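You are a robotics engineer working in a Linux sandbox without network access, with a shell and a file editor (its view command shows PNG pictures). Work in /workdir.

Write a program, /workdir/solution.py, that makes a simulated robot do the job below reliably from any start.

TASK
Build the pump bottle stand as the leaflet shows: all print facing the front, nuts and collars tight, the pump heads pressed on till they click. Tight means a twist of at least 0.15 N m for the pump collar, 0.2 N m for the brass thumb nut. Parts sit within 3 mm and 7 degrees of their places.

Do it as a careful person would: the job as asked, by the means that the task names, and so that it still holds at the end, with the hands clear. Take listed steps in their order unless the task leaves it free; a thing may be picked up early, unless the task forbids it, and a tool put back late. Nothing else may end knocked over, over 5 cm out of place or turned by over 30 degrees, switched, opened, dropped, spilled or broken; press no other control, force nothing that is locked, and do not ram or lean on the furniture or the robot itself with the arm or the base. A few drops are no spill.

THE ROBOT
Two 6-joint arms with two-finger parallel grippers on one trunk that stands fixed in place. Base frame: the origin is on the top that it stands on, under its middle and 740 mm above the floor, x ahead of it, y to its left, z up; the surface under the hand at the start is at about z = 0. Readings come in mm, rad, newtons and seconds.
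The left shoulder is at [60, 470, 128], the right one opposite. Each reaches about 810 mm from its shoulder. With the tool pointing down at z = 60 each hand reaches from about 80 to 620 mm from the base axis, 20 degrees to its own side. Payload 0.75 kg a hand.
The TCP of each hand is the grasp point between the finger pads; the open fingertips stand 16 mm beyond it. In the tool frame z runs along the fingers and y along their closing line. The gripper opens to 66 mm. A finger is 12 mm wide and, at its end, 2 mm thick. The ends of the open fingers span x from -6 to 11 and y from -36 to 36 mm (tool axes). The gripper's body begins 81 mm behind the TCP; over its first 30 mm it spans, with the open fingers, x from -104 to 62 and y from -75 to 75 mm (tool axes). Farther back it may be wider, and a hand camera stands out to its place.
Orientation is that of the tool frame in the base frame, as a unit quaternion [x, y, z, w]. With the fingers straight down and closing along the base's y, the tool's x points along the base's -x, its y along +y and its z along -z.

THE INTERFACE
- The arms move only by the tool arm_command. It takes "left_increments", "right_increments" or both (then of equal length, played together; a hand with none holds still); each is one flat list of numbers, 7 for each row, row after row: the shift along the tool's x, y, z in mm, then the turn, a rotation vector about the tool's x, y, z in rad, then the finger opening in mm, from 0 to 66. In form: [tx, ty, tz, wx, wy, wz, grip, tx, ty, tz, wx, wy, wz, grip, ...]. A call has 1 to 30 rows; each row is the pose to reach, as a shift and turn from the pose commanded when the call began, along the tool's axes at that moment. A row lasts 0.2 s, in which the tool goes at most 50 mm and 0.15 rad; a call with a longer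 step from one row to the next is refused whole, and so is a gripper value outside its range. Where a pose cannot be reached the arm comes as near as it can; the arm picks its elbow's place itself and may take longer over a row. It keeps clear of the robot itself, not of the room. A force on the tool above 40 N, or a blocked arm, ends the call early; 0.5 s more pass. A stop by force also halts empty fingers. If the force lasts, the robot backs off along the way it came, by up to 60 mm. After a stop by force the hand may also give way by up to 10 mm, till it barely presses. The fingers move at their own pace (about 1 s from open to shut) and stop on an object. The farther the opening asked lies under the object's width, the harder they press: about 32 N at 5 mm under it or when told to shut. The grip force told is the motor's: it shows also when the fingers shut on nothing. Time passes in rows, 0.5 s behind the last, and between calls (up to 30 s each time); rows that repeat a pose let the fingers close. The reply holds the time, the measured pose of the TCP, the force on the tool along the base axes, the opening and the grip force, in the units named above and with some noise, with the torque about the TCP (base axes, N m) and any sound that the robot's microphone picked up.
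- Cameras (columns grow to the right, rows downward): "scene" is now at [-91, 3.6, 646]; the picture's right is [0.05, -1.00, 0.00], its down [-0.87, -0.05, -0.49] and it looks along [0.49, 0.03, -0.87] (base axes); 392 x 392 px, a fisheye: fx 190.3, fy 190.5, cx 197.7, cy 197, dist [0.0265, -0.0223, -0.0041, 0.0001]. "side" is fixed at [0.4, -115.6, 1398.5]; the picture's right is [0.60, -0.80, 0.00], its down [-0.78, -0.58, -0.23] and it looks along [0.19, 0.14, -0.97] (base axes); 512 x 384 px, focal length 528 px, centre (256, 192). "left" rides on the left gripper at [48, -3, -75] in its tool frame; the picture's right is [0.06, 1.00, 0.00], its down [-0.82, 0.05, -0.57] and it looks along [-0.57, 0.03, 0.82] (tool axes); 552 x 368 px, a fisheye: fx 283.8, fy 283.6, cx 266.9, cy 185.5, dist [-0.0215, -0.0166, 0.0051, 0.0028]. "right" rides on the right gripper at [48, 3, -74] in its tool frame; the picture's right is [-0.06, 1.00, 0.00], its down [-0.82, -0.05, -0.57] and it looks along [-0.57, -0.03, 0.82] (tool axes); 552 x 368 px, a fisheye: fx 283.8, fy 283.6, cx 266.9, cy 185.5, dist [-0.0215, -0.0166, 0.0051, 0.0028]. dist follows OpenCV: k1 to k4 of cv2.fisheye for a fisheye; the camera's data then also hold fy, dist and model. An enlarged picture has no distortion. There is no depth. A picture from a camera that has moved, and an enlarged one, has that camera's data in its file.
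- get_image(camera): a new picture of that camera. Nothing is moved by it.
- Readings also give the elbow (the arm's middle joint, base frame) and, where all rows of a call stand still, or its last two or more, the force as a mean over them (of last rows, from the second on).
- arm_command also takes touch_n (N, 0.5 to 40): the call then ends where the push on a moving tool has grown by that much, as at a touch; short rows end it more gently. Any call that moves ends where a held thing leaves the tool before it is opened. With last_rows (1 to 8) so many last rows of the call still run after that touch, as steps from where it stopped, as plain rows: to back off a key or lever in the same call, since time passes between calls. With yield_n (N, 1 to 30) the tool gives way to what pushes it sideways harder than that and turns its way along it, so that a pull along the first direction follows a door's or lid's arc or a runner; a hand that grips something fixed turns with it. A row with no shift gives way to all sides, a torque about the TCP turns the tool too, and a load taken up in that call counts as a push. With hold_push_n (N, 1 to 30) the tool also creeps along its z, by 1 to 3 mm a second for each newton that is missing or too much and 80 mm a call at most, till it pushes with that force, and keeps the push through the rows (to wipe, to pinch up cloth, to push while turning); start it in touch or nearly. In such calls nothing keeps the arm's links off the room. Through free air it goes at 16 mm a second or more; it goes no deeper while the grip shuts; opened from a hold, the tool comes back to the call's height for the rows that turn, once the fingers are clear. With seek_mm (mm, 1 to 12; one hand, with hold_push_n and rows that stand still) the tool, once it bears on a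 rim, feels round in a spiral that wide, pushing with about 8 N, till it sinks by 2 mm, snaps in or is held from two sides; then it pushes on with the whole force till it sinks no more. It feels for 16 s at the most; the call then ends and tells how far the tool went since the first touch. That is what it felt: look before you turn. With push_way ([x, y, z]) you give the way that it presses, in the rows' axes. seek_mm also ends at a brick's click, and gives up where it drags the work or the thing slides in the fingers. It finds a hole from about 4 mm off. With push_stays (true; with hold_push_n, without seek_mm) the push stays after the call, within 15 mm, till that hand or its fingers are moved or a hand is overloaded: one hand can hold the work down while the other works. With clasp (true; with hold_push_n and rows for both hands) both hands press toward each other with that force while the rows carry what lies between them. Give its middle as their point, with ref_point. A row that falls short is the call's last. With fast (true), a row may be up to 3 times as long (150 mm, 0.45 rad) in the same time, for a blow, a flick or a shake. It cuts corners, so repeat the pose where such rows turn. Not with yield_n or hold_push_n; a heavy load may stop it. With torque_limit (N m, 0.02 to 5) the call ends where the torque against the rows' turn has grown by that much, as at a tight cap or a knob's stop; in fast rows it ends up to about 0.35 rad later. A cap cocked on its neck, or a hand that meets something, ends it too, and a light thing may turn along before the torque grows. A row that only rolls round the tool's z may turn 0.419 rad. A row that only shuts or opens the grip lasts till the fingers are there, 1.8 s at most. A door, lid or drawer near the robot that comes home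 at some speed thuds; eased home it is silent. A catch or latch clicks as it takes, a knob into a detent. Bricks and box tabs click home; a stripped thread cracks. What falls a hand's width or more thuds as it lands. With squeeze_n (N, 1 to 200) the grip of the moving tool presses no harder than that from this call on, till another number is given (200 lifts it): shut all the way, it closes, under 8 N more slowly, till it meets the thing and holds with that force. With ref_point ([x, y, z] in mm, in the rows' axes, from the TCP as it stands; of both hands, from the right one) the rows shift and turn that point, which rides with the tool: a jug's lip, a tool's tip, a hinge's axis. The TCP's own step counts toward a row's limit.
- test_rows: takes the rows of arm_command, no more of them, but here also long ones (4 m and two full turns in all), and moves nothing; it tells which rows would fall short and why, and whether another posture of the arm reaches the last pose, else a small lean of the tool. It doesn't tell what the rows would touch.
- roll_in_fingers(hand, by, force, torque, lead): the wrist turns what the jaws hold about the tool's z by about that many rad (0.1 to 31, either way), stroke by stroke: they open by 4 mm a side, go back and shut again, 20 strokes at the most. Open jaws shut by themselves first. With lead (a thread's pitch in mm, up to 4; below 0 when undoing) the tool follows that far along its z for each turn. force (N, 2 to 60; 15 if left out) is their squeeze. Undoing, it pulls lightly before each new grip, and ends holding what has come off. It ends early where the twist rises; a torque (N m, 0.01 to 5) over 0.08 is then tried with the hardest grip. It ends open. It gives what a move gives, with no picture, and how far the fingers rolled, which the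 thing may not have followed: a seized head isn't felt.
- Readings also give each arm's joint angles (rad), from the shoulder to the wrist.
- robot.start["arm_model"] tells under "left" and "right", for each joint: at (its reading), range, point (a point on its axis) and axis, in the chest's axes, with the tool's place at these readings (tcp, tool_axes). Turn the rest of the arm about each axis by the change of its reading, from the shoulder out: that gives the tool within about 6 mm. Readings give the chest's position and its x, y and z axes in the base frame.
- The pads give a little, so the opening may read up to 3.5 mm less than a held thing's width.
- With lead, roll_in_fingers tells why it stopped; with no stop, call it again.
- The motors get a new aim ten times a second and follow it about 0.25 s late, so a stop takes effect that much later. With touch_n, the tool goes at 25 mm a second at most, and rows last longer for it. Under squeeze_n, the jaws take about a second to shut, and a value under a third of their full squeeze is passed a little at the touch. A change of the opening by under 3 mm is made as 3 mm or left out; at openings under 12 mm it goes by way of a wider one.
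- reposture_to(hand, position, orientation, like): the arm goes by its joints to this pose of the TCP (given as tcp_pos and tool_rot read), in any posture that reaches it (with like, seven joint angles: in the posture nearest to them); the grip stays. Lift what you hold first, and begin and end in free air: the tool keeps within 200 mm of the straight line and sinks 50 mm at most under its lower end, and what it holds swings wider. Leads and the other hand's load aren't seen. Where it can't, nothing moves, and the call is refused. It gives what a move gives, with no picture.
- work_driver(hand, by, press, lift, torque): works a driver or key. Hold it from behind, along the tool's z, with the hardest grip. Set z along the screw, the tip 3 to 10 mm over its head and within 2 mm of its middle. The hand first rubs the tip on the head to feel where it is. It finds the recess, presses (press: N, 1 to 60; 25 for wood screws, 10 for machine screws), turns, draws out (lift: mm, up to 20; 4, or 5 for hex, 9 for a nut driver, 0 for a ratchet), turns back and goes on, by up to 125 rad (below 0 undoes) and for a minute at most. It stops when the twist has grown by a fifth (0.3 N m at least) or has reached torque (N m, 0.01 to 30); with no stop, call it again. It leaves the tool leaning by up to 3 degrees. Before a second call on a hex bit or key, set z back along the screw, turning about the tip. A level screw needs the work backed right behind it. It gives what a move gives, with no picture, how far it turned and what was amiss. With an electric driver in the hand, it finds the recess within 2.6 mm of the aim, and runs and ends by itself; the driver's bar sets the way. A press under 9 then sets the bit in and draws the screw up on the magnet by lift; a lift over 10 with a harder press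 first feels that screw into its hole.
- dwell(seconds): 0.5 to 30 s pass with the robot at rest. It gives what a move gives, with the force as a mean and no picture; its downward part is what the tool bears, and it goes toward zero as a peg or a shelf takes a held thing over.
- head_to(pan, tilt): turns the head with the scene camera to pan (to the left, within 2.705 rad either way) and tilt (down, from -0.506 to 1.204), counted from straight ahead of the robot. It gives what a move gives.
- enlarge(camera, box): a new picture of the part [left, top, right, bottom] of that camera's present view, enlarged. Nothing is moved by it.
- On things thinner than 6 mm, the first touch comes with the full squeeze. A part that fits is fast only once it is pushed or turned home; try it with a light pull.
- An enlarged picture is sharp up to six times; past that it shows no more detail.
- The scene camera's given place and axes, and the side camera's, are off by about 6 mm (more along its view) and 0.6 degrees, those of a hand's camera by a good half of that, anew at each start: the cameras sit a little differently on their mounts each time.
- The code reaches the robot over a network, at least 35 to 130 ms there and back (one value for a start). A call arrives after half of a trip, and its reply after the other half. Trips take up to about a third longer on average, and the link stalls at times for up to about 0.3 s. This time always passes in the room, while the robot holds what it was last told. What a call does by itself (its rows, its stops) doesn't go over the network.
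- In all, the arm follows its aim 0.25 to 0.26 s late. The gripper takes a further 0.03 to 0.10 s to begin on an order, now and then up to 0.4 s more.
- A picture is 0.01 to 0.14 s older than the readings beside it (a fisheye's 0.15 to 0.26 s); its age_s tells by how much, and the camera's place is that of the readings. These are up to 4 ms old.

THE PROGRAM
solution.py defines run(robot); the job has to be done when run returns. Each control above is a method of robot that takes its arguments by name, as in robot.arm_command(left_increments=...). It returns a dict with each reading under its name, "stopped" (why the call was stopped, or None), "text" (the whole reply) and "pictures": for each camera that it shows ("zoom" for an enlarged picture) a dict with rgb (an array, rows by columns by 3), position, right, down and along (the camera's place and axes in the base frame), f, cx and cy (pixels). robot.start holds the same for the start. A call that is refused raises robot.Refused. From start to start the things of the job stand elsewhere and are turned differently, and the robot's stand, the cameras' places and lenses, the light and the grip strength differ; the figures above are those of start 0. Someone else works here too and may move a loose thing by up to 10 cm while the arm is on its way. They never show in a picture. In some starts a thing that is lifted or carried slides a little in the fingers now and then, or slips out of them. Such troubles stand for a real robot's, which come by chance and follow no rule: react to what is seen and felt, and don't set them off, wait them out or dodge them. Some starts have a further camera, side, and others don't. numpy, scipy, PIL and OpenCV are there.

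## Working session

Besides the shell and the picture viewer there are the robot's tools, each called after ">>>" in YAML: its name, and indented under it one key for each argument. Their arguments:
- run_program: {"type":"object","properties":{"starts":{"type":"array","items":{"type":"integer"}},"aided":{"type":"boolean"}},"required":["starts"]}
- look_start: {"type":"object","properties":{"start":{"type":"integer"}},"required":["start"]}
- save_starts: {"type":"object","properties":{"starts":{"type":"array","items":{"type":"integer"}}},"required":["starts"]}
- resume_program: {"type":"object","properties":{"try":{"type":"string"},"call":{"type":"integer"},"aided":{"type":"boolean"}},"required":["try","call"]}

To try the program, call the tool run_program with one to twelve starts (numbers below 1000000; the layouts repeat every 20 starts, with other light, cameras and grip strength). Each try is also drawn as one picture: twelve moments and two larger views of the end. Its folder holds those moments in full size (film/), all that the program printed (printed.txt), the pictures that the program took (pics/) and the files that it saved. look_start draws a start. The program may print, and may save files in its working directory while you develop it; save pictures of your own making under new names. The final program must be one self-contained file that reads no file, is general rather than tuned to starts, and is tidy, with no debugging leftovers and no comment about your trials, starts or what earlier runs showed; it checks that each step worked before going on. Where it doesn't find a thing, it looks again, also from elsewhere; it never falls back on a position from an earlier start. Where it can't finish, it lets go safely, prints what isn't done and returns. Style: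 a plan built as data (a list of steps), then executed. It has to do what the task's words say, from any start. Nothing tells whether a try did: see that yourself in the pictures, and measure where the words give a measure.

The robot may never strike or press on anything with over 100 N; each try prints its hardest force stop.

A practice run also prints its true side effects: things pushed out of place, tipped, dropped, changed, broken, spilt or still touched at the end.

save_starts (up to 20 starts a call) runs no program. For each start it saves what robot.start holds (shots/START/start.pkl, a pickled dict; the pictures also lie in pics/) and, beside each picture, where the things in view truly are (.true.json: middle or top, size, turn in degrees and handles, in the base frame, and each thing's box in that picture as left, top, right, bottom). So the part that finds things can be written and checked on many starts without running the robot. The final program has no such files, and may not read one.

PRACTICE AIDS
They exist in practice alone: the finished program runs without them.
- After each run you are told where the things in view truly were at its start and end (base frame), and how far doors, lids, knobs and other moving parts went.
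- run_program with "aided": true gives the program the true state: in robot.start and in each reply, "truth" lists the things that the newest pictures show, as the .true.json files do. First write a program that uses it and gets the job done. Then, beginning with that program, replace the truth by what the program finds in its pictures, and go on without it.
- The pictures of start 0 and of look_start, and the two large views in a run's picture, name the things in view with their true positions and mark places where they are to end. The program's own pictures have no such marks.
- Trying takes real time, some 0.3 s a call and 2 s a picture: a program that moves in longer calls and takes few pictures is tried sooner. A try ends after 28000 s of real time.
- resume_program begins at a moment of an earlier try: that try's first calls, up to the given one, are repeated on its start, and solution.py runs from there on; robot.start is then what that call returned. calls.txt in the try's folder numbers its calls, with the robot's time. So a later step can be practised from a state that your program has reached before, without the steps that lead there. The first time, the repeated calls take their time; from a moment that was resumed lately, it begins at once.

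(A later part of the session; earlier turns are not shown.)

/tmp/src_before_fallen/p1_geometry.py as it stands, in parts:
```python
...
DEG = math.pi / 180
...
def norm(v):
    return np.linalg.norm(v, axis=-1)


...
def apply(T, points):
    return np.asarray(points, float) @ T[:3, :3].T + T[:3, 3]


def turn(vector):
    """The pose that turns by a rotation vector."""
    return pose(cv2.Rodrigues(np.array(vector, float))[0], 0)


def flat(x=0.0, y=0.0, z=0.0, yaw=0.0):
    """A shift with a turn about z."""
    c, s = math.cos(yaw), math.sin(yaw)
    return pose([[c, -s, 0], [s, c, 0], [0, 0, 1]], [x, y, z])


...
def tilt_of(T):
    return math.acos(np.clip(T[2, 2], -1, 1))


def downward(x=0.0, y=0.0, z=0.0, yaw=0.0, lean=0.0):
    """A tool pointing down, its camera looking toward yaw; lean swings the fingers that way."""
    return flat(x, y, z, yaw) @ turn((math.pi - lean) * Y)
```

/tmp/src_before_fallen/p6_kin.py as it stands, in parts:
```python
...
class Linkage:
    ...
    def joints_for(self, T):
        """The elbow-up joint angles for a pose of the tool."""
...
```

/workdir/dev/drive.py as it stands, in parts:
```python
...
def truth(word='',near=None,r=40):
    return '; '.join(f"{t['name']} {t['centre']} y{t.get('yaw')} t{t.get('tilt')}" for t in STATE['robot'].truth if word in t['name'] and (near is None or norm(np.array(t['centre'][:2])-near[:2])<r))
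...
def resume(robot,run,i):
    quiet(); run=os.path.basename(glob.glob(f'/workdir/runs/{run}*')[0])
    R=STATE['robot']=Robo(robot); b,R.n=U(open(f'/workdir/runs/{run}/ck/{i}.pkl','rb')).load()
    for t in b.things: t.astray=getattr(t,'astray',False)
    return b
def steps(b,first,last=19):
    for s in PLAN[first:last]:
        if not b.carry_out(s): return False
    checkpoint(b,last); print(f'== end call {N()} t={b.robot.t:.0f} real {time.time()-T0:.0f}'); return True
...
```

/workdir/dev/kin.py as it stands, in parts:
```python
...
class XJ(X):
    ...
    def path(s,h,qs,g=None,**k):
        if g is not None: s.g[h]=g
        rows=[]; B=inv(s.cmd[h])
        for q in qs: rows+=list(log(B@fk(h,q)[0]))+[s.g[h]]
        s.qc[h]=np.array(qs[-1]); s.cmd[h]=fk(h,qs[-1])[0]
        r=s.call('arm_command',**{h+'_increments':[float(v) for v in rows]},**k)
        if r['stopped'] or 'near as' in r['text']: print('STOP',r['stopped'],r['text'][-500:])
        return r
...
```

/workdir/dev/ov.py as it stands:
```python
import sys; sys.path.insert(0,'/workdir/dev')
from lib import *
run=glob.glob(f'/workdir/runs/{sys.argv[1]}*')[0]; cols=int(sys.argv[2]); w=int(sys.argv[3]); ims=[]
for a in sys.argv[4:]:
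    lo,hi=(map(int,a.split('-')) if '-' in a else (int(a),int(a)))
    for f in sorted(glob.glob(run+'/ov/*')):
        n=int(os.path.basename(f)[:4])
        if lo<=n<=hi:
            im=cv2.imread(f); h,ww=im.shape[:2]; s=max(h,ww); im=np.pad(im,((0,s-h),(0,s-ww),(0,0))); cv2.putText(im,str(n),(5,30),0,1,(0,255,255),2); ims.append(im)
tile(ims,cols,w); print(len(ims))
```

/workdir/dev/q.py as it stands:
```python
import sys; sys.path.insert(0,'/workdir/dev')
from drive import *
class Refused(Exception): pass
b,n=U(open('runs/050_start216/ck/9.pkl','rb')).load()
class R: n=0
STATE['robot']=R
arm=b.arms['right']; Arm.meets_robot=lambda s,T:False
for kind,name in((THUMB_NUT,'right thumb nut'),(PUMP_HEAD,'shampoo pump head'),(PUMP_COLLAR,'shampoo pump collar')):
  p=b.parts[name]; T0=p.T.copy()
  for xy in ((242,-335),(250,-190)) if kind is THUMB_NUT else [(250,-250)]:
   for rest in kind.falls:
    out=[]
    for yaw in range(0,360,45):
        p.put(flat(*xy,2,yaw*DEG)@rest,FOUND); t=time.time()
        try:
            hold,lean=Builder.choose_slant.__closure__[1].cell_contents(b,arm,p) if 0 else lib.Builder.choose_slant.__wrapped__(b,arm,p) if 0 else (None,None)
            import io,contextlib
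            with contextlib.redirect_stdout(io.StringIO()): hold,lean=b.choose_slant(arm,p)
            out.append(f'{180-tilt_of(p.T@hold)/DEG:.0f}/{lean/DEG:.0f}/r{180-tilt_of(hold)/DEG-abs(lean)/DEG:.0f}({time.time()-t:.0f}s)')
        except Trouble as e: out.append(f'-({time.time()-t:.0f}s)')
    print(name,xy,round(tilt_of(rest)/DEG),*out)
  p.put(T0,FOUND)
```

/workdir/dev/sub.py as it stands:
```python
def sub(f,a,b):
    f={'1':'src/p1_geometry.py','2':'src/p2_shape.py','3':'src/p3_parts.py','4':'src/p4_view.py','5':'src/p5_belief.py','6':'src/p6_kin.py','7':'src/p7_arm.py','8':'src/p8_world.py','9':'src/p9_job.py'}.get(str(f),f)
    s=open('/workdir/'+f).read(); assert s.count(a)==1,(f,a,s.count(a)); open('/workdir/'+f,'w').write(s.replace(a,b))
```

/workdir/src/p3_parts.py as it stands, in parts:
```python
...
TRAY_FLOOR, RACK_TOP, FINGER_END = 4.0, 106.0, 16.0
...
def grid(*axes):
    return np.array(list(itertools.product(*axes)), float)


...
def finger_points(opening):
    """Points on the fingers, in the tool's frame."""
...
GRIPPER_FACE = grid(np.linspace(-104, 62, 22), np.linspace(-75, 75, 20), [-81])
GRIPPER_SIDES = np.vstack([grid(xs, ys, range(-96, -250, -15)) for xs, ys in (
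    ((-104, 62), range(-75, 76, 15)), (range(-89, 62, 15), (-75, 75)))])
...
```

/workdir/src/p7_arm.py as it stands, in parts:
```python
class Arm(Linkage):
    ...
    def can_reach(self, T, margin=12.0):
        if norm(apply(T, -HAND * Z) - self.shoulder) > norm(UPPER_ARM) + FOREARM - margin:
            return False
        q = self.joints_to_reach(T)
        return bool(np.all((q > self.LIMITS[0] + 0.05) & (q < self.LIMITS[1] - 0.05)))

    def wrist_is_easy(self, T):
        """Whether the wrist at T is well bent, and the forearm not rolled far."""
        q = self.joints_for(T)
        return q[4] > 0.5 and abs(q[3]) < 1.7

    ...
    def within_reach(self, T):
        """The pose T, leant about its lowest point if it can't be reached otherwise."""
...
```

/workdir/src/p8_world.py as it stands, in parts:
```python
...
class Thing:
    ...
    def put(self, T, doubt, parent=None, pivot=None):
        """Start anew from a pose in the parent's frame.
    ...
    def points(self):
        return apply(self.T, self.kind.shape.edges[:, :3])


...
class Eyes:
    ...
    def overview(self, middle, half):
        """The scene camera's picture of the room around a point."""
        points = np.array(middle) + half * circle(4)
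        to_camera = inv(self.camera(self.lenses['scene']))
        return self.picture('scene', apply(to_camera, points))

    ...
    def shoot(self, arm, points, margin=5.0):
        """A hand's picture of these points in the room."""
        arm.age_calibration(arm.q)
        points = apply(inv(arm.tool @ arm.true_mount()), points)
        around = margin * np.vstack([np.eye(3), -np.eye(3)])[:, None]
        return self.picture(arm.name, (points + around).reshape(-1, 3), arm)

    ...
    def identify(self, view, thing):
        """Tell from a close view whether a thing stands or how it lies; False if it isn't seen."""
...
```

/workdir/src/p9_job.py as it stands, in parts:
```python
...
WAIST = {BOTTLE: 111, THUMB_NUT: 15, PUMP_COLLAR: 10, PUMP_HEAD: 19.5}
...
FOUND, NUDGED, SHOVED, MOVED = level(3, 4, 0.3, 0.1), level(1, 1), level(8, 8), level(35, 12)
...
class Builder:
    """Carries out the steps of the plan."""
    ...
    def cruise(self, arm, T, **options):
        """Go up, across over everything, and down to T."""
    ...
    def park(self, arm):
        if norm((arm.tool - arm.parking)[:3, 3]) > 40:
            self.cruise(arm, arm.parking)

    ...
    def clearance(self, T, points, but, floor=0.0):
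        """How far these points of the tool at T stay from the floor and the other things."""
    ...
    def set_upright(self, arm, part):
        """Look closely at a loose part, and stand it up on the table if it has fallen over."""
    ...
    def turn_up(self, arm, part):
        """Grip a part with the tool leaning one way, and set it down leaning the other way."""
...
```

```bash
cd /workdir; cat > /tmp/e.py <<'E'
from sub import sub
sub(9,'''        for spin, slant in grid(spins, range(-180, 180, 5)):
            hold = downward(0, 0, WAIST[part.kind], spin * DEG, slant * DEG) @ flat(-3.4, 0, -10)
            T, lean = part.T @ hold, np.clip(slant, -32, 54)
            if T[2, 2] < -0.55:
                cost = max(0, abs(slant - lean) - 5) + 8 * (1 + T[2, 2]) + 10 * abs(T[2, 1])
''','''        for spin, slant, depth in grid(spins, range(-180, 180, 5), (6, 4, 2)):
            hold = downward(0, 0, WAIST[part.kind], spin * DEG, slant * DEG)
            hold = hold @ flat(-3.4, 0, depth - FINGER_END)
            T, lean = part.T @ hold, np.clip(slant, -32, 54)
            if T[2, 2] < -0.55:
                cost = max(0, abs(slant - lean) - 5) + 8 * (1 + T[2, 2] + abs(T[2, 1])) - 4 * depth
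''')
E
PYTHONPATH=dev python3 /tmp/e.py; python3 dev/q.py; cat >> dev/q.py <<'E'
p=b.parts['right thumb nut']; p.put(flat(242,-335,2,315*DEG)@p.kind.falls[1],FOUND)
for spin,slant in grid((90,-90),(-120,-90,-60,60,90,120)):
    T=p.T@downward(0,0,15,spin*DEG,slant*DEG)@flat(-3.4,0,-10)
    if T[2,2]<-.5: print(spin,slant,arm.joints_for(T),[(arm.can_reach(P),round(b.clearance(P,(GRIPPER_FACE,GRIPPER_SIDES),p))) for P in(T,T@flat(z=-45),flat(z=170)@T)],b.clearance(T,[finger_points(37)],p,4))
E
python3 dev/q.py | tail -6
```

```text
right thumb nut (242, -335) 55 5/50/r0(0s) 5/50/r0(0s) 5/50/r0(0s) 5/50/r0(0s) 5/50/r0(0s) 5/50/r0(0s) 5/50/r0(0s) 5/50/r0(0s)
right thumb nut (242, -335) 90 35/54/r1(0s) 30/54/r6(0s) 20/54/r16(1s) 20/54/r16(0s) 30/54/r6(0s) 35/54/r1(0s) 35/54/r1(0s) -(0s)
right thumb nut (242, -335) 180 -(1s) 35/54/r91(2s) -(0s) -(0s) -(0s) 35/54/r91(2s) -(0s) -(0s)
right thumb nut (250, -190) 55 5/50/r0(0s) 5/50/r0(0s) 5/50/r0(0s) 0/54/r1(0s) 0/54/r1(0s) 5/50/r0(0s) 5/50/r0(0s) 15/40/r0(0s)
right thumb nut (250, -190) 90 25/54/r11(0s) 20/54/r16(0s) 5/54/r31(2s) 0/54/r36(1s) 0/54/r36(2s) 25/54/r11(0s) 35/54/r1(0s) 33/54/r6(0s)
right thumb nut (250, -190) 180 30/54/r96(2s) 35/54/r91(2s) 35/54/r91(2s) 35/54/r91(1s) 30/54/r96(2s) 35/54/r91(2s) 35/54/r91(2s) 35/54/r91(1s)
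shampoo pump head (250, -250) 34 4/-30/r-0(0s) 4/-30/r-0(0s) 4/-30/r-0(0s) 4/30/r0(0s) 4/-30/r-0(0s) 4/-30/r-0(0s) 4/-30/r-0(0s) 4/-30/r-0(0s)
shampoo pump head (250, -250) 73 26/-32/r38(1s) 30/54/r1(0s) 28/54/r6(0s) 29/54/r31(1s) 26/54/r16(1s) 30/54/r1(0s) 30/54/r1(0s) 30/54/r1(0s)
shampoo pump head (250, -250) 73 30/54/r1(0s) 27/54/r26(1s) 28/54/r6(0s) 26/54/r11(0s) 30/54/r1(0s) 30/54/r1(0s) 26/-32/r38(1s) 30/54/r1(0s)
shampoo pump head (250, -250) 90 -(1s) -(1s) -(1s) -(1s) -(1s) -(1s) -(1s) -(1s)
shampoo pump head (250, -250) 90 -(1s) -(1s) -(1s) -(1s) -(1s) -(1s) -(1s) -(1s)
shampoo pump head (250, -250) 180 25/54/r101(1s) 25/54/r101(1s) 25/54/r101(1s) 25/54/r101(1s) 25/54/r101(1s) 25/54/r101(2s) 25/54/r101(2s) 25/54/r101(2s)
shampoo pump collar (250, -250) 90 35/54/r1(0s) 29/54/r11(1s) 20/54/r16(1s) 15/54/r21(1s) 33/54/r6(0s) 35/54/r1(0s) 35/54/r1(0s) 25/54/r16(0s)
shampoo pump collar (250, -250) 180 35/54/r91(1s) 35/54/r91(2s) 35/54/r91(2s) 35/54/r91(1s) 35/54/r91(2s) 35/54/r91(2s) 35/54/r91(2s) 35/54/r91(1s)
90.0 -120.0 [ 0.69  0.22  2.13 -0.05  1.31 -0.07] [(True, 5), (True, 5), (True, 74)] 5.0038475772933655
90.0 -90.0 [ 0.64 -0.14  2.47  0.    0.81 -0.14] [(True, 30), (True, 53), (True, 140)] 6.699999999999996
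90.0 -60.0 [ 0.53 -0.41  2.84  0.56  0.24 -0.77] [(True, 60), (True, 91), (True, 150)] 4.9538475772933666
-90.0 60.0 [ 0.52 -0.42  2.86  0.61  0.23  2.31] [(True, 36), (True, 75), (True, 151)] 5.003847577293364
-90.0 90.0 [ 0.64 -0.16  2.5  -0.    0.81  2.99] [(False, 51), (False, 72), (False, 140)] 6.699999999999996
-90.0 120.0 [ 0.69  0.2   2.15 -0.05  1.32  3.07] [(False, 29), (False, 29), (False, 98)] 4.9538475772933666
```

```bash
cd /workdir; cat > /tmp/e.py <<'E'
from sub import sub
sub(9,'''        if not all(arm.can_reach(P) and arm.wrist_is_easy(P) for P in poses):''','''        if not (all(map(arm.can_reach, poses)) and arm.wrist_is_easy(T)):''')
E
PYTHONPATH=dev python3 /tmp/e.py; python3 dev/q.py | head -6
cat > solution.py <<'E'
import sys; sys.path.insert(0,'/workdir/dev')
import drive
def run(robot):
    b=drive.resume(robot,'050_start216',9); drive.steps(b,9,10)
E
```

```text
right thumb nut (242, -335) 55 5/50/r0(0s) 5/50/r0(0s) 5/50/r0(0s) 5/50/r0(0s) 5/50/r0(0s) 5/50/r0(0s) 5/50/r0(0s) 5/50/r0(0s)
right thumb nut (242, -335) 90 35/54/r1(0s) 30/54/r6(0s) 20/54/r16(1s) 20/54/r16(0s) 30/54/r6(0s) 35/54/r1(0s) 35/54/r1(0s) -(0s)
right thumb nut (242, -335) 180 -(0s) 35/54/r91(2s) -(0s) -(0s) -(0s) 35/54/r91(2s) -(0s) -(0s)
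right thumb nut (250, -190) 55 5/50/r0(0s) 5/50/r0(0s) 5/50/r0(0s) 0/54/r1(0s) 0/54/r1(0s) 5/50/r0(0s) 5/50/r0(0s) 15/40/r0(0s)
right thumb nut (250, -190) 90 25/54/r11(0s) 20/54/r16(0s) 5/54/r31(2s) 0/54/r36(1s) 0/54/r36(1s) 25/54/r11(0s) 35/54/r1(0s) 33/54/r6(0s)
right thumb nut (250, -190) 180 30/54/r96(2s) 35/54/r91(2s) 35/54/r91(1s) 35/54/r91(1s) 30/54/r96(2s) 35/54/r91(2s) 35/54/r91(1s) 35/54/r91(1s)
```

>>> resume_program:
  try: "050_start216"
  call: 392
  aided: true

```text
start 216: the program ran to its end; ended at 1116 s after 164 calls; force stops 0; side effects: none; picture: runs/052_start216/film.png
truly, at the start (base frame, mm): bottle stand middle [291.0, 16.0, 62.0], turned -39.0 degrees; shampoo bottle middle [408.0, 347.0, 65.0], turned -152.0 degrees; shampoo sign middle [244.0, 246.0, 17.0], turned -87.0 degrees; pump body middle [440.0, -200.0, 72.0], turned -90.0 degrees; conditioner bottle middle [420.0, 242.0, 65.0], turned -87.0 degrees; conditioner sign middle [236.0, 386.0, 17.0], turned -87.0 degrees; pump body middle [440.0, -270.0, 72.0], turned -90.0 degrees; body wash bottle middle [410.0, 410.0, 65.0], turned -87.0 degrees; body wash sign middle [240.0, 316.0, 17.0], turned -87.0 degrees; pump body middle [440.0, -340.0, 72.0], turned -90.0 degrees; locking bar middle [315.0, 320.0, 18.0], turned -87.0 degrees; pump collar middle [307.0, -184.0, 13.0], turned -154.0 degrees; pump head middle [364.0, -200.0, 17.0], turned -90.0 degrees; pump collar middle [305.0, -270.0, 13.0], turned -90.0 degrees; pump head middle [364.0, -270.0, 17.0], turned -90.0 degrees; pump collar middle [305.0, -340.0, 13.0], turned -90.0 degrees
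truly, at the end (base frame, mm): bottle stand middle [239.0, -2.0, 62.0], turned 158.0 degrees; shampoo bottle middle [296.0, -25.0, 69.0], turned 158.0 degrees; shampoo sign middle [312.0, 10.0, 21.0], turned 158.0 degrees; pump body middle [440.0, -200.0, 72.0], turned -90.0 degrees; conditioner bottle middle [239.0, -2.0, 69.0], turned 158.0 degrees; conditioner sign middle [254.0, 33.0, 21.0], turned 158.0 degrees; pump body middle [440.0, -270.0, 72.0], turned -90.0 degrees; body wash bottle middle [182.0, 22.0, 69.0], turned 158.0 degrees; body wash sign middle [196.0, 57.0, 21.0], turned 158.0 degrees; pump body middle [440.0, -340.0, 72.0], turned -90.0 degrees; locking bar middle [240.0, -2.0, 110.0], turned -22.0 degrees; pump collar middle [307.0, -184.0, 13.0], turned -154.0 degrees; pump head middle [364.0, -200.0, 17.0], turned -90.0 degrees; pump collar middle [305.0, -270.0, 13.0], turned -90.0 degrees; pump head middle [364.0, -270.0, 17.0], turned -90.0 degrees; pump collar middle [305.0, -340.0, 13.0], turned -90.0 degrees
```

```bash
cd /workdir; grep -v 'spot .* pump\|spot rack' runs/052*/log.txt | cut -c1-220 | head -75
```

```text
== 9 right thumb nut call 392 t=0 real 959 cpu 1
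   [396] see right thumb nut: FAIL 0.11/0.44 s3.3 d=[-11.3 -23.3  -0.8] [-0.1  0.1  0. ]
right thumb nut: the right thumb nut is not where it was seen
!! recover [396] [('left', 49.0, None), ('right', 44.5, None)] 
   [401] recovered False None |  | bottle stand [242.0, 0.0, 62.0] y157.0 t0
   [404] spot right thumb nut (array([ 242.91, -335.75,    3.77]), 0, 1)
   [406] identify right thumb nut True 4s 91:0.94 91:0.94 91:0.93 90:0.68 90:0.68 178:0.60 55:0.56 2:0.55 -> [ 242.3  -349.07   15.17] tilt 91 axis [ 0.25  0.97 -0.01]
   [407] slant in part 65 world 26 y -0.00 place 54 q [ 0.82  0.13  2.24 -0.22  1.18 -0.37]
   [415] see right thumb nut: ok 0.90 s2.4 d=[ 1.3 -0.5 -1.5] [-0.5  0.5  0.1]
   [417] see right thumb nut: ok 0.95 s1.0 d=[-0.3 -0.   0.1] [ 0.1  0.  -0. ]
   [417] settle True 1 calls miss [ 1.7 -1.1  0.3] -> [0.4 0.6 0.2] 0.2deg strain 1.3
   [419] settle True 0 calls miss [-0.3 -0.8 -1.2] -> [-0.3 -0.8 -1.2] 0.3deg strain 1.4
   [420] grip 0 -> 23.8 force 28.0
   [422] see right thumb nut (held): ok 0.87/0.88/0.87/0.83 s2.1 d=[ 0.1  1.9 -0.1] [-1.5  0.1  0. ]
   [426] see right thumb nut (held): ok 0.92 s0.3 d=[ 0.   0.1 -0. ] [ 0. -0. -0.]
   [426] set_down [ 357.61 -543.79   24.74] [-0.78  0.28  2.32  1.06  1.14 -2.55] tilt 10
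   [427] settle True 0 calls miss [ 0.3  0.8 -0. ] -> [ 0.3  0.8 -0. ] 0.3deg strain 0.8
   [430] grip 50 -> 49.8 force 0.0
      -> [ 359.52 -545.14   26.43] [-1.8  4.   0.4]
   [437] identify right thumb nut True 4s 1:0.88 1:0.87 177:0.80 54:0.52 91:0.51 92:0.48 53:0.48 91:0.48 -> [ 362.61 -543.16   -0.32] tilt 1 axis [-0.01  0.01  1.  ]
   [441] see right thumb nut: ok 0.91 s0.8 d=[0.3 0.2 0.3] [-0. -0. -0.]
   [443] see right thumb nut: ok 0.93 s1.3 d=[0.3 0.3 0.4] [-0.  0. -0.]
   [443] settle True 3 calls miss [-0.9  1.  -0.1] -> [-1.1  0.7  1.9] 0.4deg strain 6.7
   [447] settle True 0 calls miss [ 0.4 -0.6 -1. ] -> [ 0.4 -0.6 -1. ] 0.3deg strain 1.1
   [448] grip 0 -> 23.8 force 27.7
   [450] see right thumb nut (held): ok 0.88 s0.5 d=[-0.   0.1  0.2] [ 0.1 -0.3  0. ]
   [453] see right thumb nut (held): ok 0.94 s0.6 d=[0.  0.1 0.2] [-0.1 -0.   0. ]
   [454] see stand: ok 0.88 s2.5 d=[-0.2 -0.6 -1.5] [0.3 0.1 0.2]
   [456] see right thumb nut (held): ok 0.92 s0.3 d=[ 0. -0.  0.] [-0.1 -0.   0. ]
   [457] see stand: ok 0.89 s2.9 d=[0.3 0.4 0.9] [-0.1 -0.2 -0.3]
   [457] settle True 1 calls miss [-1.1  0.6  0.3] -> [-0.2  0.5  0.3] 0.1deg strain 1.5
   [459] sink True [-0.19 -0.61  3.04] [1.1 2.2 8.9]
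   [462] grip 36 -> 35.6 force 0.0
   [464] grip 37 -> 35.6 force 0.2
   [466] see stand: ok 0.94 s2.5 d=[ 1.   0.8 -1.6] [ 0.2 -0.2  0.4]
   [466] see right thumb nut: ok 0.93 s1.8 d=[-0.2  1.1  2.5] [-0.3 -0.2  0. ]
   [466] settle True 0 calls miss [-0.8  0.1 -0.2] -> [-0.8  0.1 -0.2] 0.5deg strain 0.9
   [467] grip 0 -> 24.4 force 13.9
   [467] regrip gap 5.1 [ 0.03 -0.05 23.11] stand [246.   4.] 156.9
   [470] grip 37 -> 37.2 force 0.0
   [472] see stand: ok 0.98 s0.9 d=[-0.1  0.6 -0.1] [ 0.  0. -0.]
   [472] see right thumb nut: ok 0.95 s0.9 d=[ 0.1 -0.  -0.8] [ 0.   0.2 -0. ]
   [472] settle True 2 calls miss [-0.8 -0.3 -1.3] -> [-0.  -0.8  2. ] 0.4deg strain 2.5
   [475] grip 0 -> 24.1 force 13.6
   [475] regrip gap 4.3 [-0.6   0.24 21.11] stand [246.   4.] 156.9
   [478] grip 37 -> 37.0 force 0.0
   [480] see stand: ok 0.96 s0.7 d=[-0.   0.1 -0.2] [0. 0. 0.]
   [480] see right thumb nut: ok 0.93 s0.6 d=[ 0.   0.  -0.9] [-0.  0.  0.]
   [480] settle True 0 calls miss [-0.2 -0.3  0.9] -> [-0.2 -0.3  0.9] 0.2deg strain 1.0
   [481] grip 0 -> 24.1 force 13.4
   [481] regrip gap 3.5 [-0.7  -0.04 22.41] stand [246.   4.] 156.9
   [484] grip 37 -> 36.7 force 0.0
   [486] see stand: ok 0.90 s0.7 d=[ 0.3 -0.3 -0.1] [-0.  0.  0.]
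   [486] see right thumb nut: ok 0.94 s0.8 d=[ 0.1  0.  -0.8] [-0.  -0.2  0. ]
   [486] settle True 7 calls miss [-0.6 -1.3  0.9] -> [ 1.   0.4 -1.5] 0.2deg strain 2.1
   [494] grip 0 -> 24.4 force 14.0
   [494] regrip gap 2.7 [-0.25 -0.03 25.21] stand [246.   4.] 156.9
   [497] grip 37 -> 37.2 force 0.1
   [499] see stand: ok 0.90 s1.3 d=[ 0.5  0.3 -0. ] [ 0.  -0.1  0.2]
   [499] see right thumb nut: ok 0.93 s1.0 d=[-0.2  0.  -0.9] [0.1 0.1 0. ]
   [499] settle True 9 calls miss [-1.1 -0.8 -3.6] -> [-0.1  0.3  0.5] 0.1deg strain 4.3
   [509] grip 0 -> 23.8 force 13.8
   [509] regrip gap 1.8 [ 0.22 -0.22 22.37] stand [245.   4.] 157.1
   [512] grip 37 -> 36.7 force 0.1
   [514] see stand: ok 0.95 s1.0 d=[-0.   0.3 -0.1] [ 0.  -0.1  0. ]
   [514] see right thumb nut: ok 0.93 s0.7 d=[-0.1 -0.1 -0.9] [ 0.1  0.1 -0. ]
   [514] settle True 0 calls miss [-0.5  0.5  1.6] -> [-0.5  0.5  1.6] 0.4deg strain 0.5
   [515] grip 0 -> 24.4 force 13.3
   [515] regrip gap 0.9 [-0.26  0.16 21.44] stand [245.   4.] 157.1
   [518] grip 37 -> 37.2 force 0.1
   [520] see stand: ok 0.96 s1.5 d=[ 0.2  0.3 -0.1] [ 0.  -0.1  0.3]
   [520] see right thumb nut: ok 0.97 s0.6 d=[ 0.  -0.1 -0.9] [-0. -0. -0.]
   [520] settle True 3 calls miss [-0.8 -0.5  1.1] -> [-0.9 -0.3  0.1] 0.2deg strain 2.6
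   [524] grip 0 -> 24.1 force 12.9
   [524] regrip gap 0.1 [-0.33  0.03 25.64] stand [245.   4.] 157.4
```

```bash
cd /workdir; tail -5 runs/052*/log.txt | cut -c1-200
cat > solution.py <<'E'
import sys; sys.path.insert(0,'/workdir/dev')
import drive
from drive import *
def inspect(b,arm,part):
    middle = apply(part.T, part.kind.middle)
    heading = math.atan2(*(middle - arm.shoulder)[1::-1])
    T = downward(*middle[:2], part.points[:, 2].max() + 60, heading) @ flat(30)
    b.cruise(arm, arm.within_reach(T), grip=66, rest=2)
    size = norm(part.points - middle).max()
    return b.eyes.identify(b.eyes.shoot(arm, [middle], size + 22), part)
def flip(p,h): p.put(p.T@flat(z=h)@turn(math.pi*X),FOUND)
def run(robot):
    b=drive.resume(robot,'050_start216',9); arm=b.arms['right']
    try:
        p=b.parts['shampoo pump collar']; T=p.T.copy(); inspect(b,arm,p)
        if tilt_of(p.T)<1: flip(p,17)
        b.turn_up(arm,p); inspect(b,arm,p); print(truth('collar'))
    except Exception: traceback.print_exc(file=sys.stdout)
    try:
        p=b.parts['conditioner pump head']; inspect(b,arm,p)
        old=Builder.choose_slant
        Builder.choose_slant=lambda s,a,q:(downward(0,0,19.5,-50*DEG,-10*DEG)@flat(-3.4,0,-10),54*DEG)
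        b.turn_up(arm,p); Builder.choose_slant=old; print(truth('head'))
        b.set_upright(arm,p); print(truth('head'))
    except Exception: traceback.print_exc(file=sys.stdout)
    b.park(arm); b.eyes.overview((330,-480,0),180); print(truth('pump'))
E
```

```text
   [554] grip 37 -> 36.4 force 0.0
   [556] see stand: ok 0.86/0.87 s3.1 d=[-0.2  1.4  0.3] [0.  0.3 0.2]
   [556] see right thumb nut: ok 0.91 s1.3 d=[ 0.2 -0.4 -0.7] [-0.1  0.  -0. ]
   [556] CONFIRM right thumb nut True [0.  0.1 0. ] tilt 0.4 yaw -0.0 |  | bottle stand [239.0, -2.0, 62.0] y158.0 t0
== end call 556 t=1115 real 1456
```

>>> resume_program:
  try: "050_start216"
  call: 392
  aided: true

```text
start 216: the program ran to its end; ended at 994 s after 61 calls; force stops 0; side effects: none; picture: runs/053_start216/film.png
truly, at the start (base frame, mm): bottle stand middle [291.0, 16.0, 62.0], turned -39.0 degrees; shampoo bottle middle [408.0, 347.0, 65.0], turned -152.0 degrees; shampoo sign middle [244.0, 246.0, 17.0], turned -87.0 degrees; pump body middle [440.0, -200.0, 72.0], turned -90.0 degrees; conditioner bottle middle [420.0, 242.0, 65.0], turned -87.0 degrees; conditioner sign middle [236.0, 386.0, 17.0], turned -87.0 degrees; pump body middle [440.0, -270.0, 72.0], turned -90.0 degrees; body wash bottle middle [410.0, 410.0, 65.0], turned -87.0 degrees; body wash sign middle [240.0, 316.0, 17.0], turned -87.0 degrees; pump body middle [440.0, -340.0, 72.0], turned -90.0 degrees; locking bar middle [315.0, 320.0, 18.0], turned -87.0 degrees; pump collar middle [307.0, -184.0, 13.0], turned -154.0 degrees; pump head middle [364.0, -200.0, 17.0], turned -90.0 degrees; pump collar middle [305.0, -270.0, 13.0], turned -90.0 degrees; pump head middle [364.0, -270.0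, 17.0], turned -90.0 degrees; pump collar middle [305.0, -340.0, 13.0], turned -90.0 degrees
truly, at the end (base frame, mm): bottle stand middle [242.0, 0.0, 62.0], turned 157.0 degrees; shampoo bottle middle [298.0, -24.0, 69.0], turned 157.0 degrees; shampoo sign middle [314.0, 11.0, 21.0], turned 157.0 degrees; pump body middle [439.0, -200.0, 72.0], turned -90.0 degrees; conditioner bottle middle [242.0, 1.0, 69.0], turned 156.0 degrees; conditioner sign middle [257.0, 35.0, 21.0], turned 157.0 degrees; pump body middle [439.0, -270.0, 72.0], turned -90.0 degrees; body wash bottle middle [185.0, 26.0, 69.0], turned 157.0 degrees; body wash sign middle [200.0, 60.0, 21.0], turned 157.0 degrees; pump body middle [439.0, -340.0, 72.0], turned -90.0 degrees; locking bar middle [242.0, 1.0, 111.0], turned -23.0 degrees; pump collar middle [247.0, -214.0, 13.0], turned -156.0 degrees; pump head middle [364.0, -200.0, 17.0], turned -90.0 degrees; pump collar middle [304.0, -270.0, 13.0], turned -90.0 degrees; pump head middle [363.0, -270.0, 17.0], turned -90.0 degrees; pump collar middle [304.0, -340.0, 13.0], turned -90.0 degrees
```

```bash
cd /workdir; cut -c1-240 runs/053*/log.txt | grep -v '^    \+[~^a-z]\|^  File' | head -70; python3 dev/ov.py 053 5 380 392-460
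```

```text
   [395] identify shampoo pump collar False 3s 93:0.44 93:0.41 90:0.27 92:0.25 90:0.25 90:0.22 88:0.22 92:0.22 -> [ 299.41 -170.07   17.9 ] tilt 90 axis [ 0.71 -0.71  0.  ]
   [396] slant in part 95 world 16 y 0.26 place 54 q [ 0.93  0.15  2.13 -0.21  0.62  1.89]
Traceback (most recent call last):
lib.Trouble: there is no room to stand the shampoo pump collar up
   [401] identify conditioner pump head True 22s 0:0.85 0:0.85 0:0.69 0:0.69 0:0.69 0:0.67 0:0.66 0:0.65 -> [ 376.69 -338.08    4.87] tilt 0 axis [-0. -0.  1.]
   [410] see conditioner pump head: ok 0.93 s1.0 d=[ 0.7 -0.3  0.5] [ 0.1 -0.  -0. ]
   [412] see conditioner pump head: ok 0.93 s0.8 d=[ 0.1  0.2 -0.2] [ 0.  -0.  -0.1]
   [412] settle True 0 calls miss [-0.8  0.3 -1.4] -> [-0.8  0.3 -1.4] 0.4deg strain 1.4
   [413] settle True 1 calls miss [-0.1 -1.5 -1.6] -> [ 1.2 -0.6  0.7] 0.1deg strain 2.1
   [415] grip 0 -> 23.8 force 27.8
   [417] see conditioner pump head (held): ok 0.82/0.82/0.80/0.81 s1.3 d=[ 0.7 -0.3  0.4] [ 0.8 -0.4 -0. ]
   [422] see conditioner pump head (held): ok 0.77/0.81/0.79/0.81 s2.2 d=[-0.   0.   0.1] [ 0.1 -0.   1.1]
   [422] set_down [ 357.57 -543.83   24.07] [-0.79  0.29  2.32  1.06  1.14 -2.56] tilt 63
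   [423] settle True 0 calls miss [-0.3  1.3 -1.2] -> [-0.3  1.3 -1.2] 0.3deg strain 1.8
   [426] grip 50 -> 49.8 force 0.0
      -> [ 358.76 -545.23   24.96] [ 0.2 -0.4 -2. ]
pump head [364.0, -200.0, 17.0] y-90.0 t0; pump head [363.0, -270.0, 17.0] y-90.0 t0
   [433] identify conditioner pump head True 22s 74:0.71 74:0.71 74:0.69 74:0.68 74:0.67 178:0.35 92:0.34 74:0.32 -> [ 371.19 -526.19    8.  ] tilt 74 axis [-0.46 -0.84  0.28]
   [434] slant in part 85 world 28 y 0.43 place 54 q [ 0.01 -0.06  2.5  -0.83  0.51  2.69]
   [442] see conditioner pump head: ok 0.70/0.63 s1.5 d=[-0.6  1.3  1.4] [0.5 0.2 0. ]
   [444] see conditioner pump head: ok 0.68/0.68 s0.6 d=[ 0.1 -0.  -0. ] [-0.2 -0.   0. ]
   [444] settle True 0 calls miss [ 0.5  0.4 -0.1] -> [ 0.5  0.4 -0.1] 0.1deg strain 0.5
   [445] settle False 4 calls miss [-1.3  1.3 -5.6] -> [-3.7  1.8 -5.4] 1.4deg strain 6.4
   [450] grip 0 -> 0.0 force 20.4
Traceback (most recent call last):
lib.Trouble: the grip on the conditioner pump head failed
pump body [439.0, -200.0, 72.0] y-90.0 t0; pump body [439.0, -270.0, 72.0] y-90.0 t0; pump body [439.0, -340.0, 72.0] y-90.0 t0; pump collar [247.0, -214.0, 13.0] y-156.0 t0; pump head [364.0, -200.0, 17.0] y-90.0 t0; pump collar [304.0, -2
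9
```

View /workdir/pics/t.png

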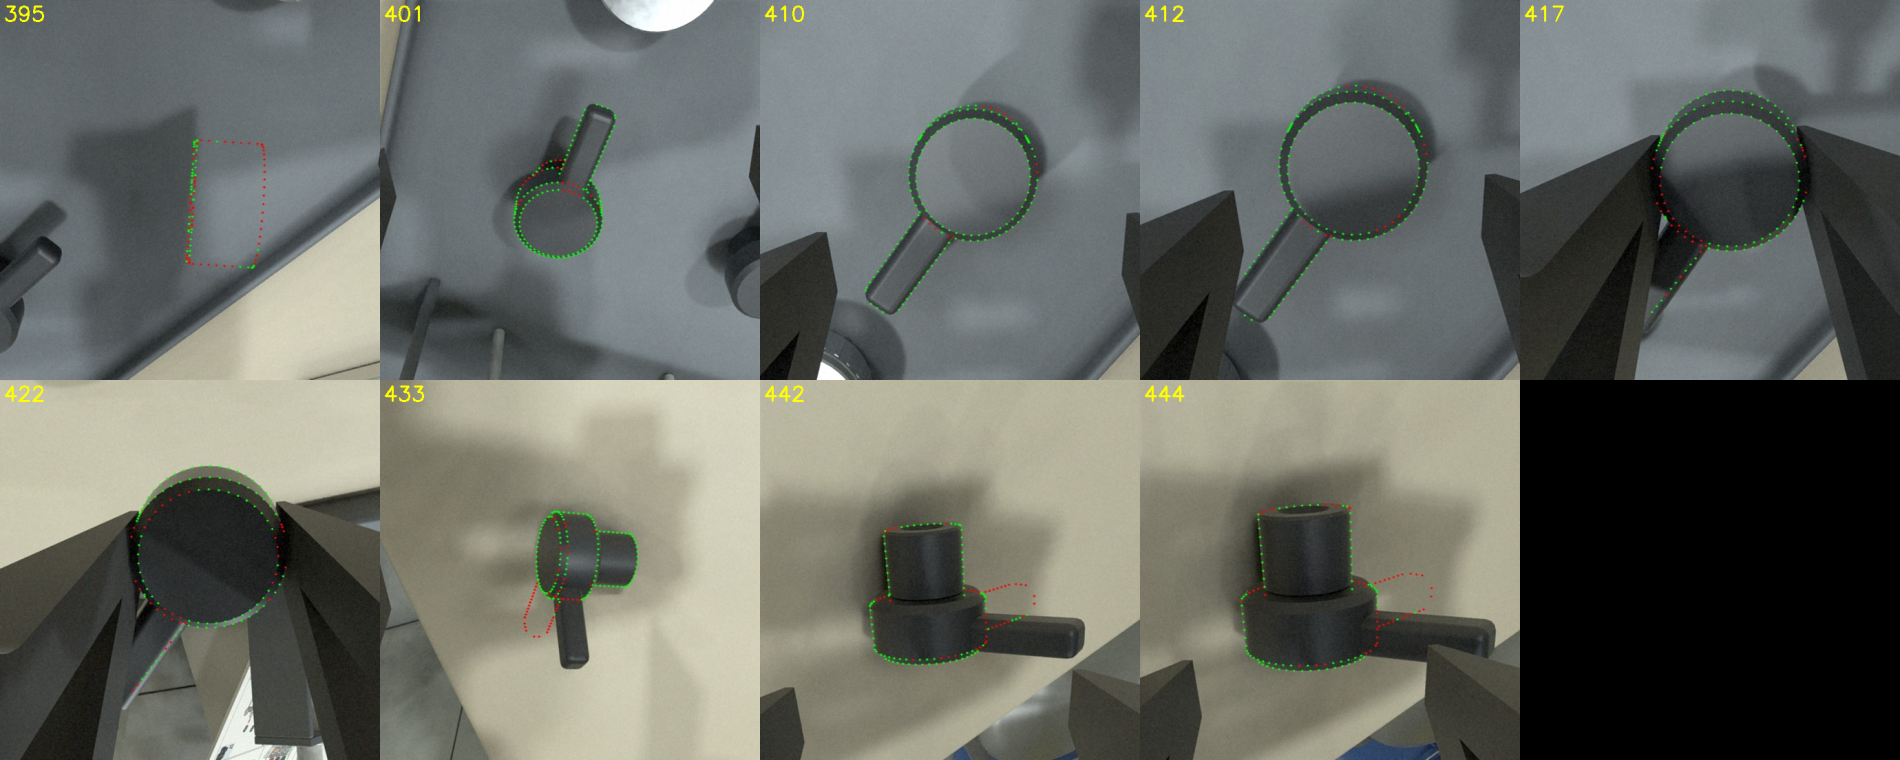

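```bash
cd /workdir; wc -l src/*; cat dev/make.sh; cat solution.py | head -20; ls runs | tail -5
```

```text
   83 src/p1_geometry.py
  124 src/p2_shape.py
  174 src/p3_parts.py
  154 src/p4_view.py
   68 src/p5_belief.py
   78 src/p6_kin.py
  259 src/p7_arm.py
  318 src/p8_world.py
  747 src/p9_job.py
 2005 total
#!/bin/sh
cat /workdir/src/p*.py > ${1:-/workdir/solution.py}
import sys; sys.path.insert(0,'/workdir/dev')
import drive
from drive import *
def inspect(b,arm,part):
    middle = apply(part.T, part.kind.middle)
    heading = math.atan2(*(middle - arm.shoulder)[1::-1])
    T = downward(*middle[:2], part.points[:, 2].max() + 60, heading) @ flat(30)
    b.cruise(arm, arm.within_reach(T), grip=66, rest=2)
    size = norm(part.points - middle).max()
    return b.eyes.identify(b.eyes.shoot(arm, [middle], size + 22), part)
def flip(p,h): p.put(p.T@flat(z=h)@turn(math.pi*X),FOUND)
def run(robot):
    b=drive.resume(robot,'050_start216',9); arm=b.arms['right']
    try:
        p=b.parts['shampoo pump collar']; T=p.T.copy(); inspect(b,arm,p)
        if tilt_of(p.T)<1: flip(p,17)
        b.turn_up(arm,p); inspect(b,arm,p); print(truth('collar'))
    except Exception: traceback.print_exc(file=sys.stdout)
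    try:
        p=b.parts['conditioner pump head']; inspect(b,arm,p)
050_start224
050_start228
051_start218
052_start216
053_start216
```

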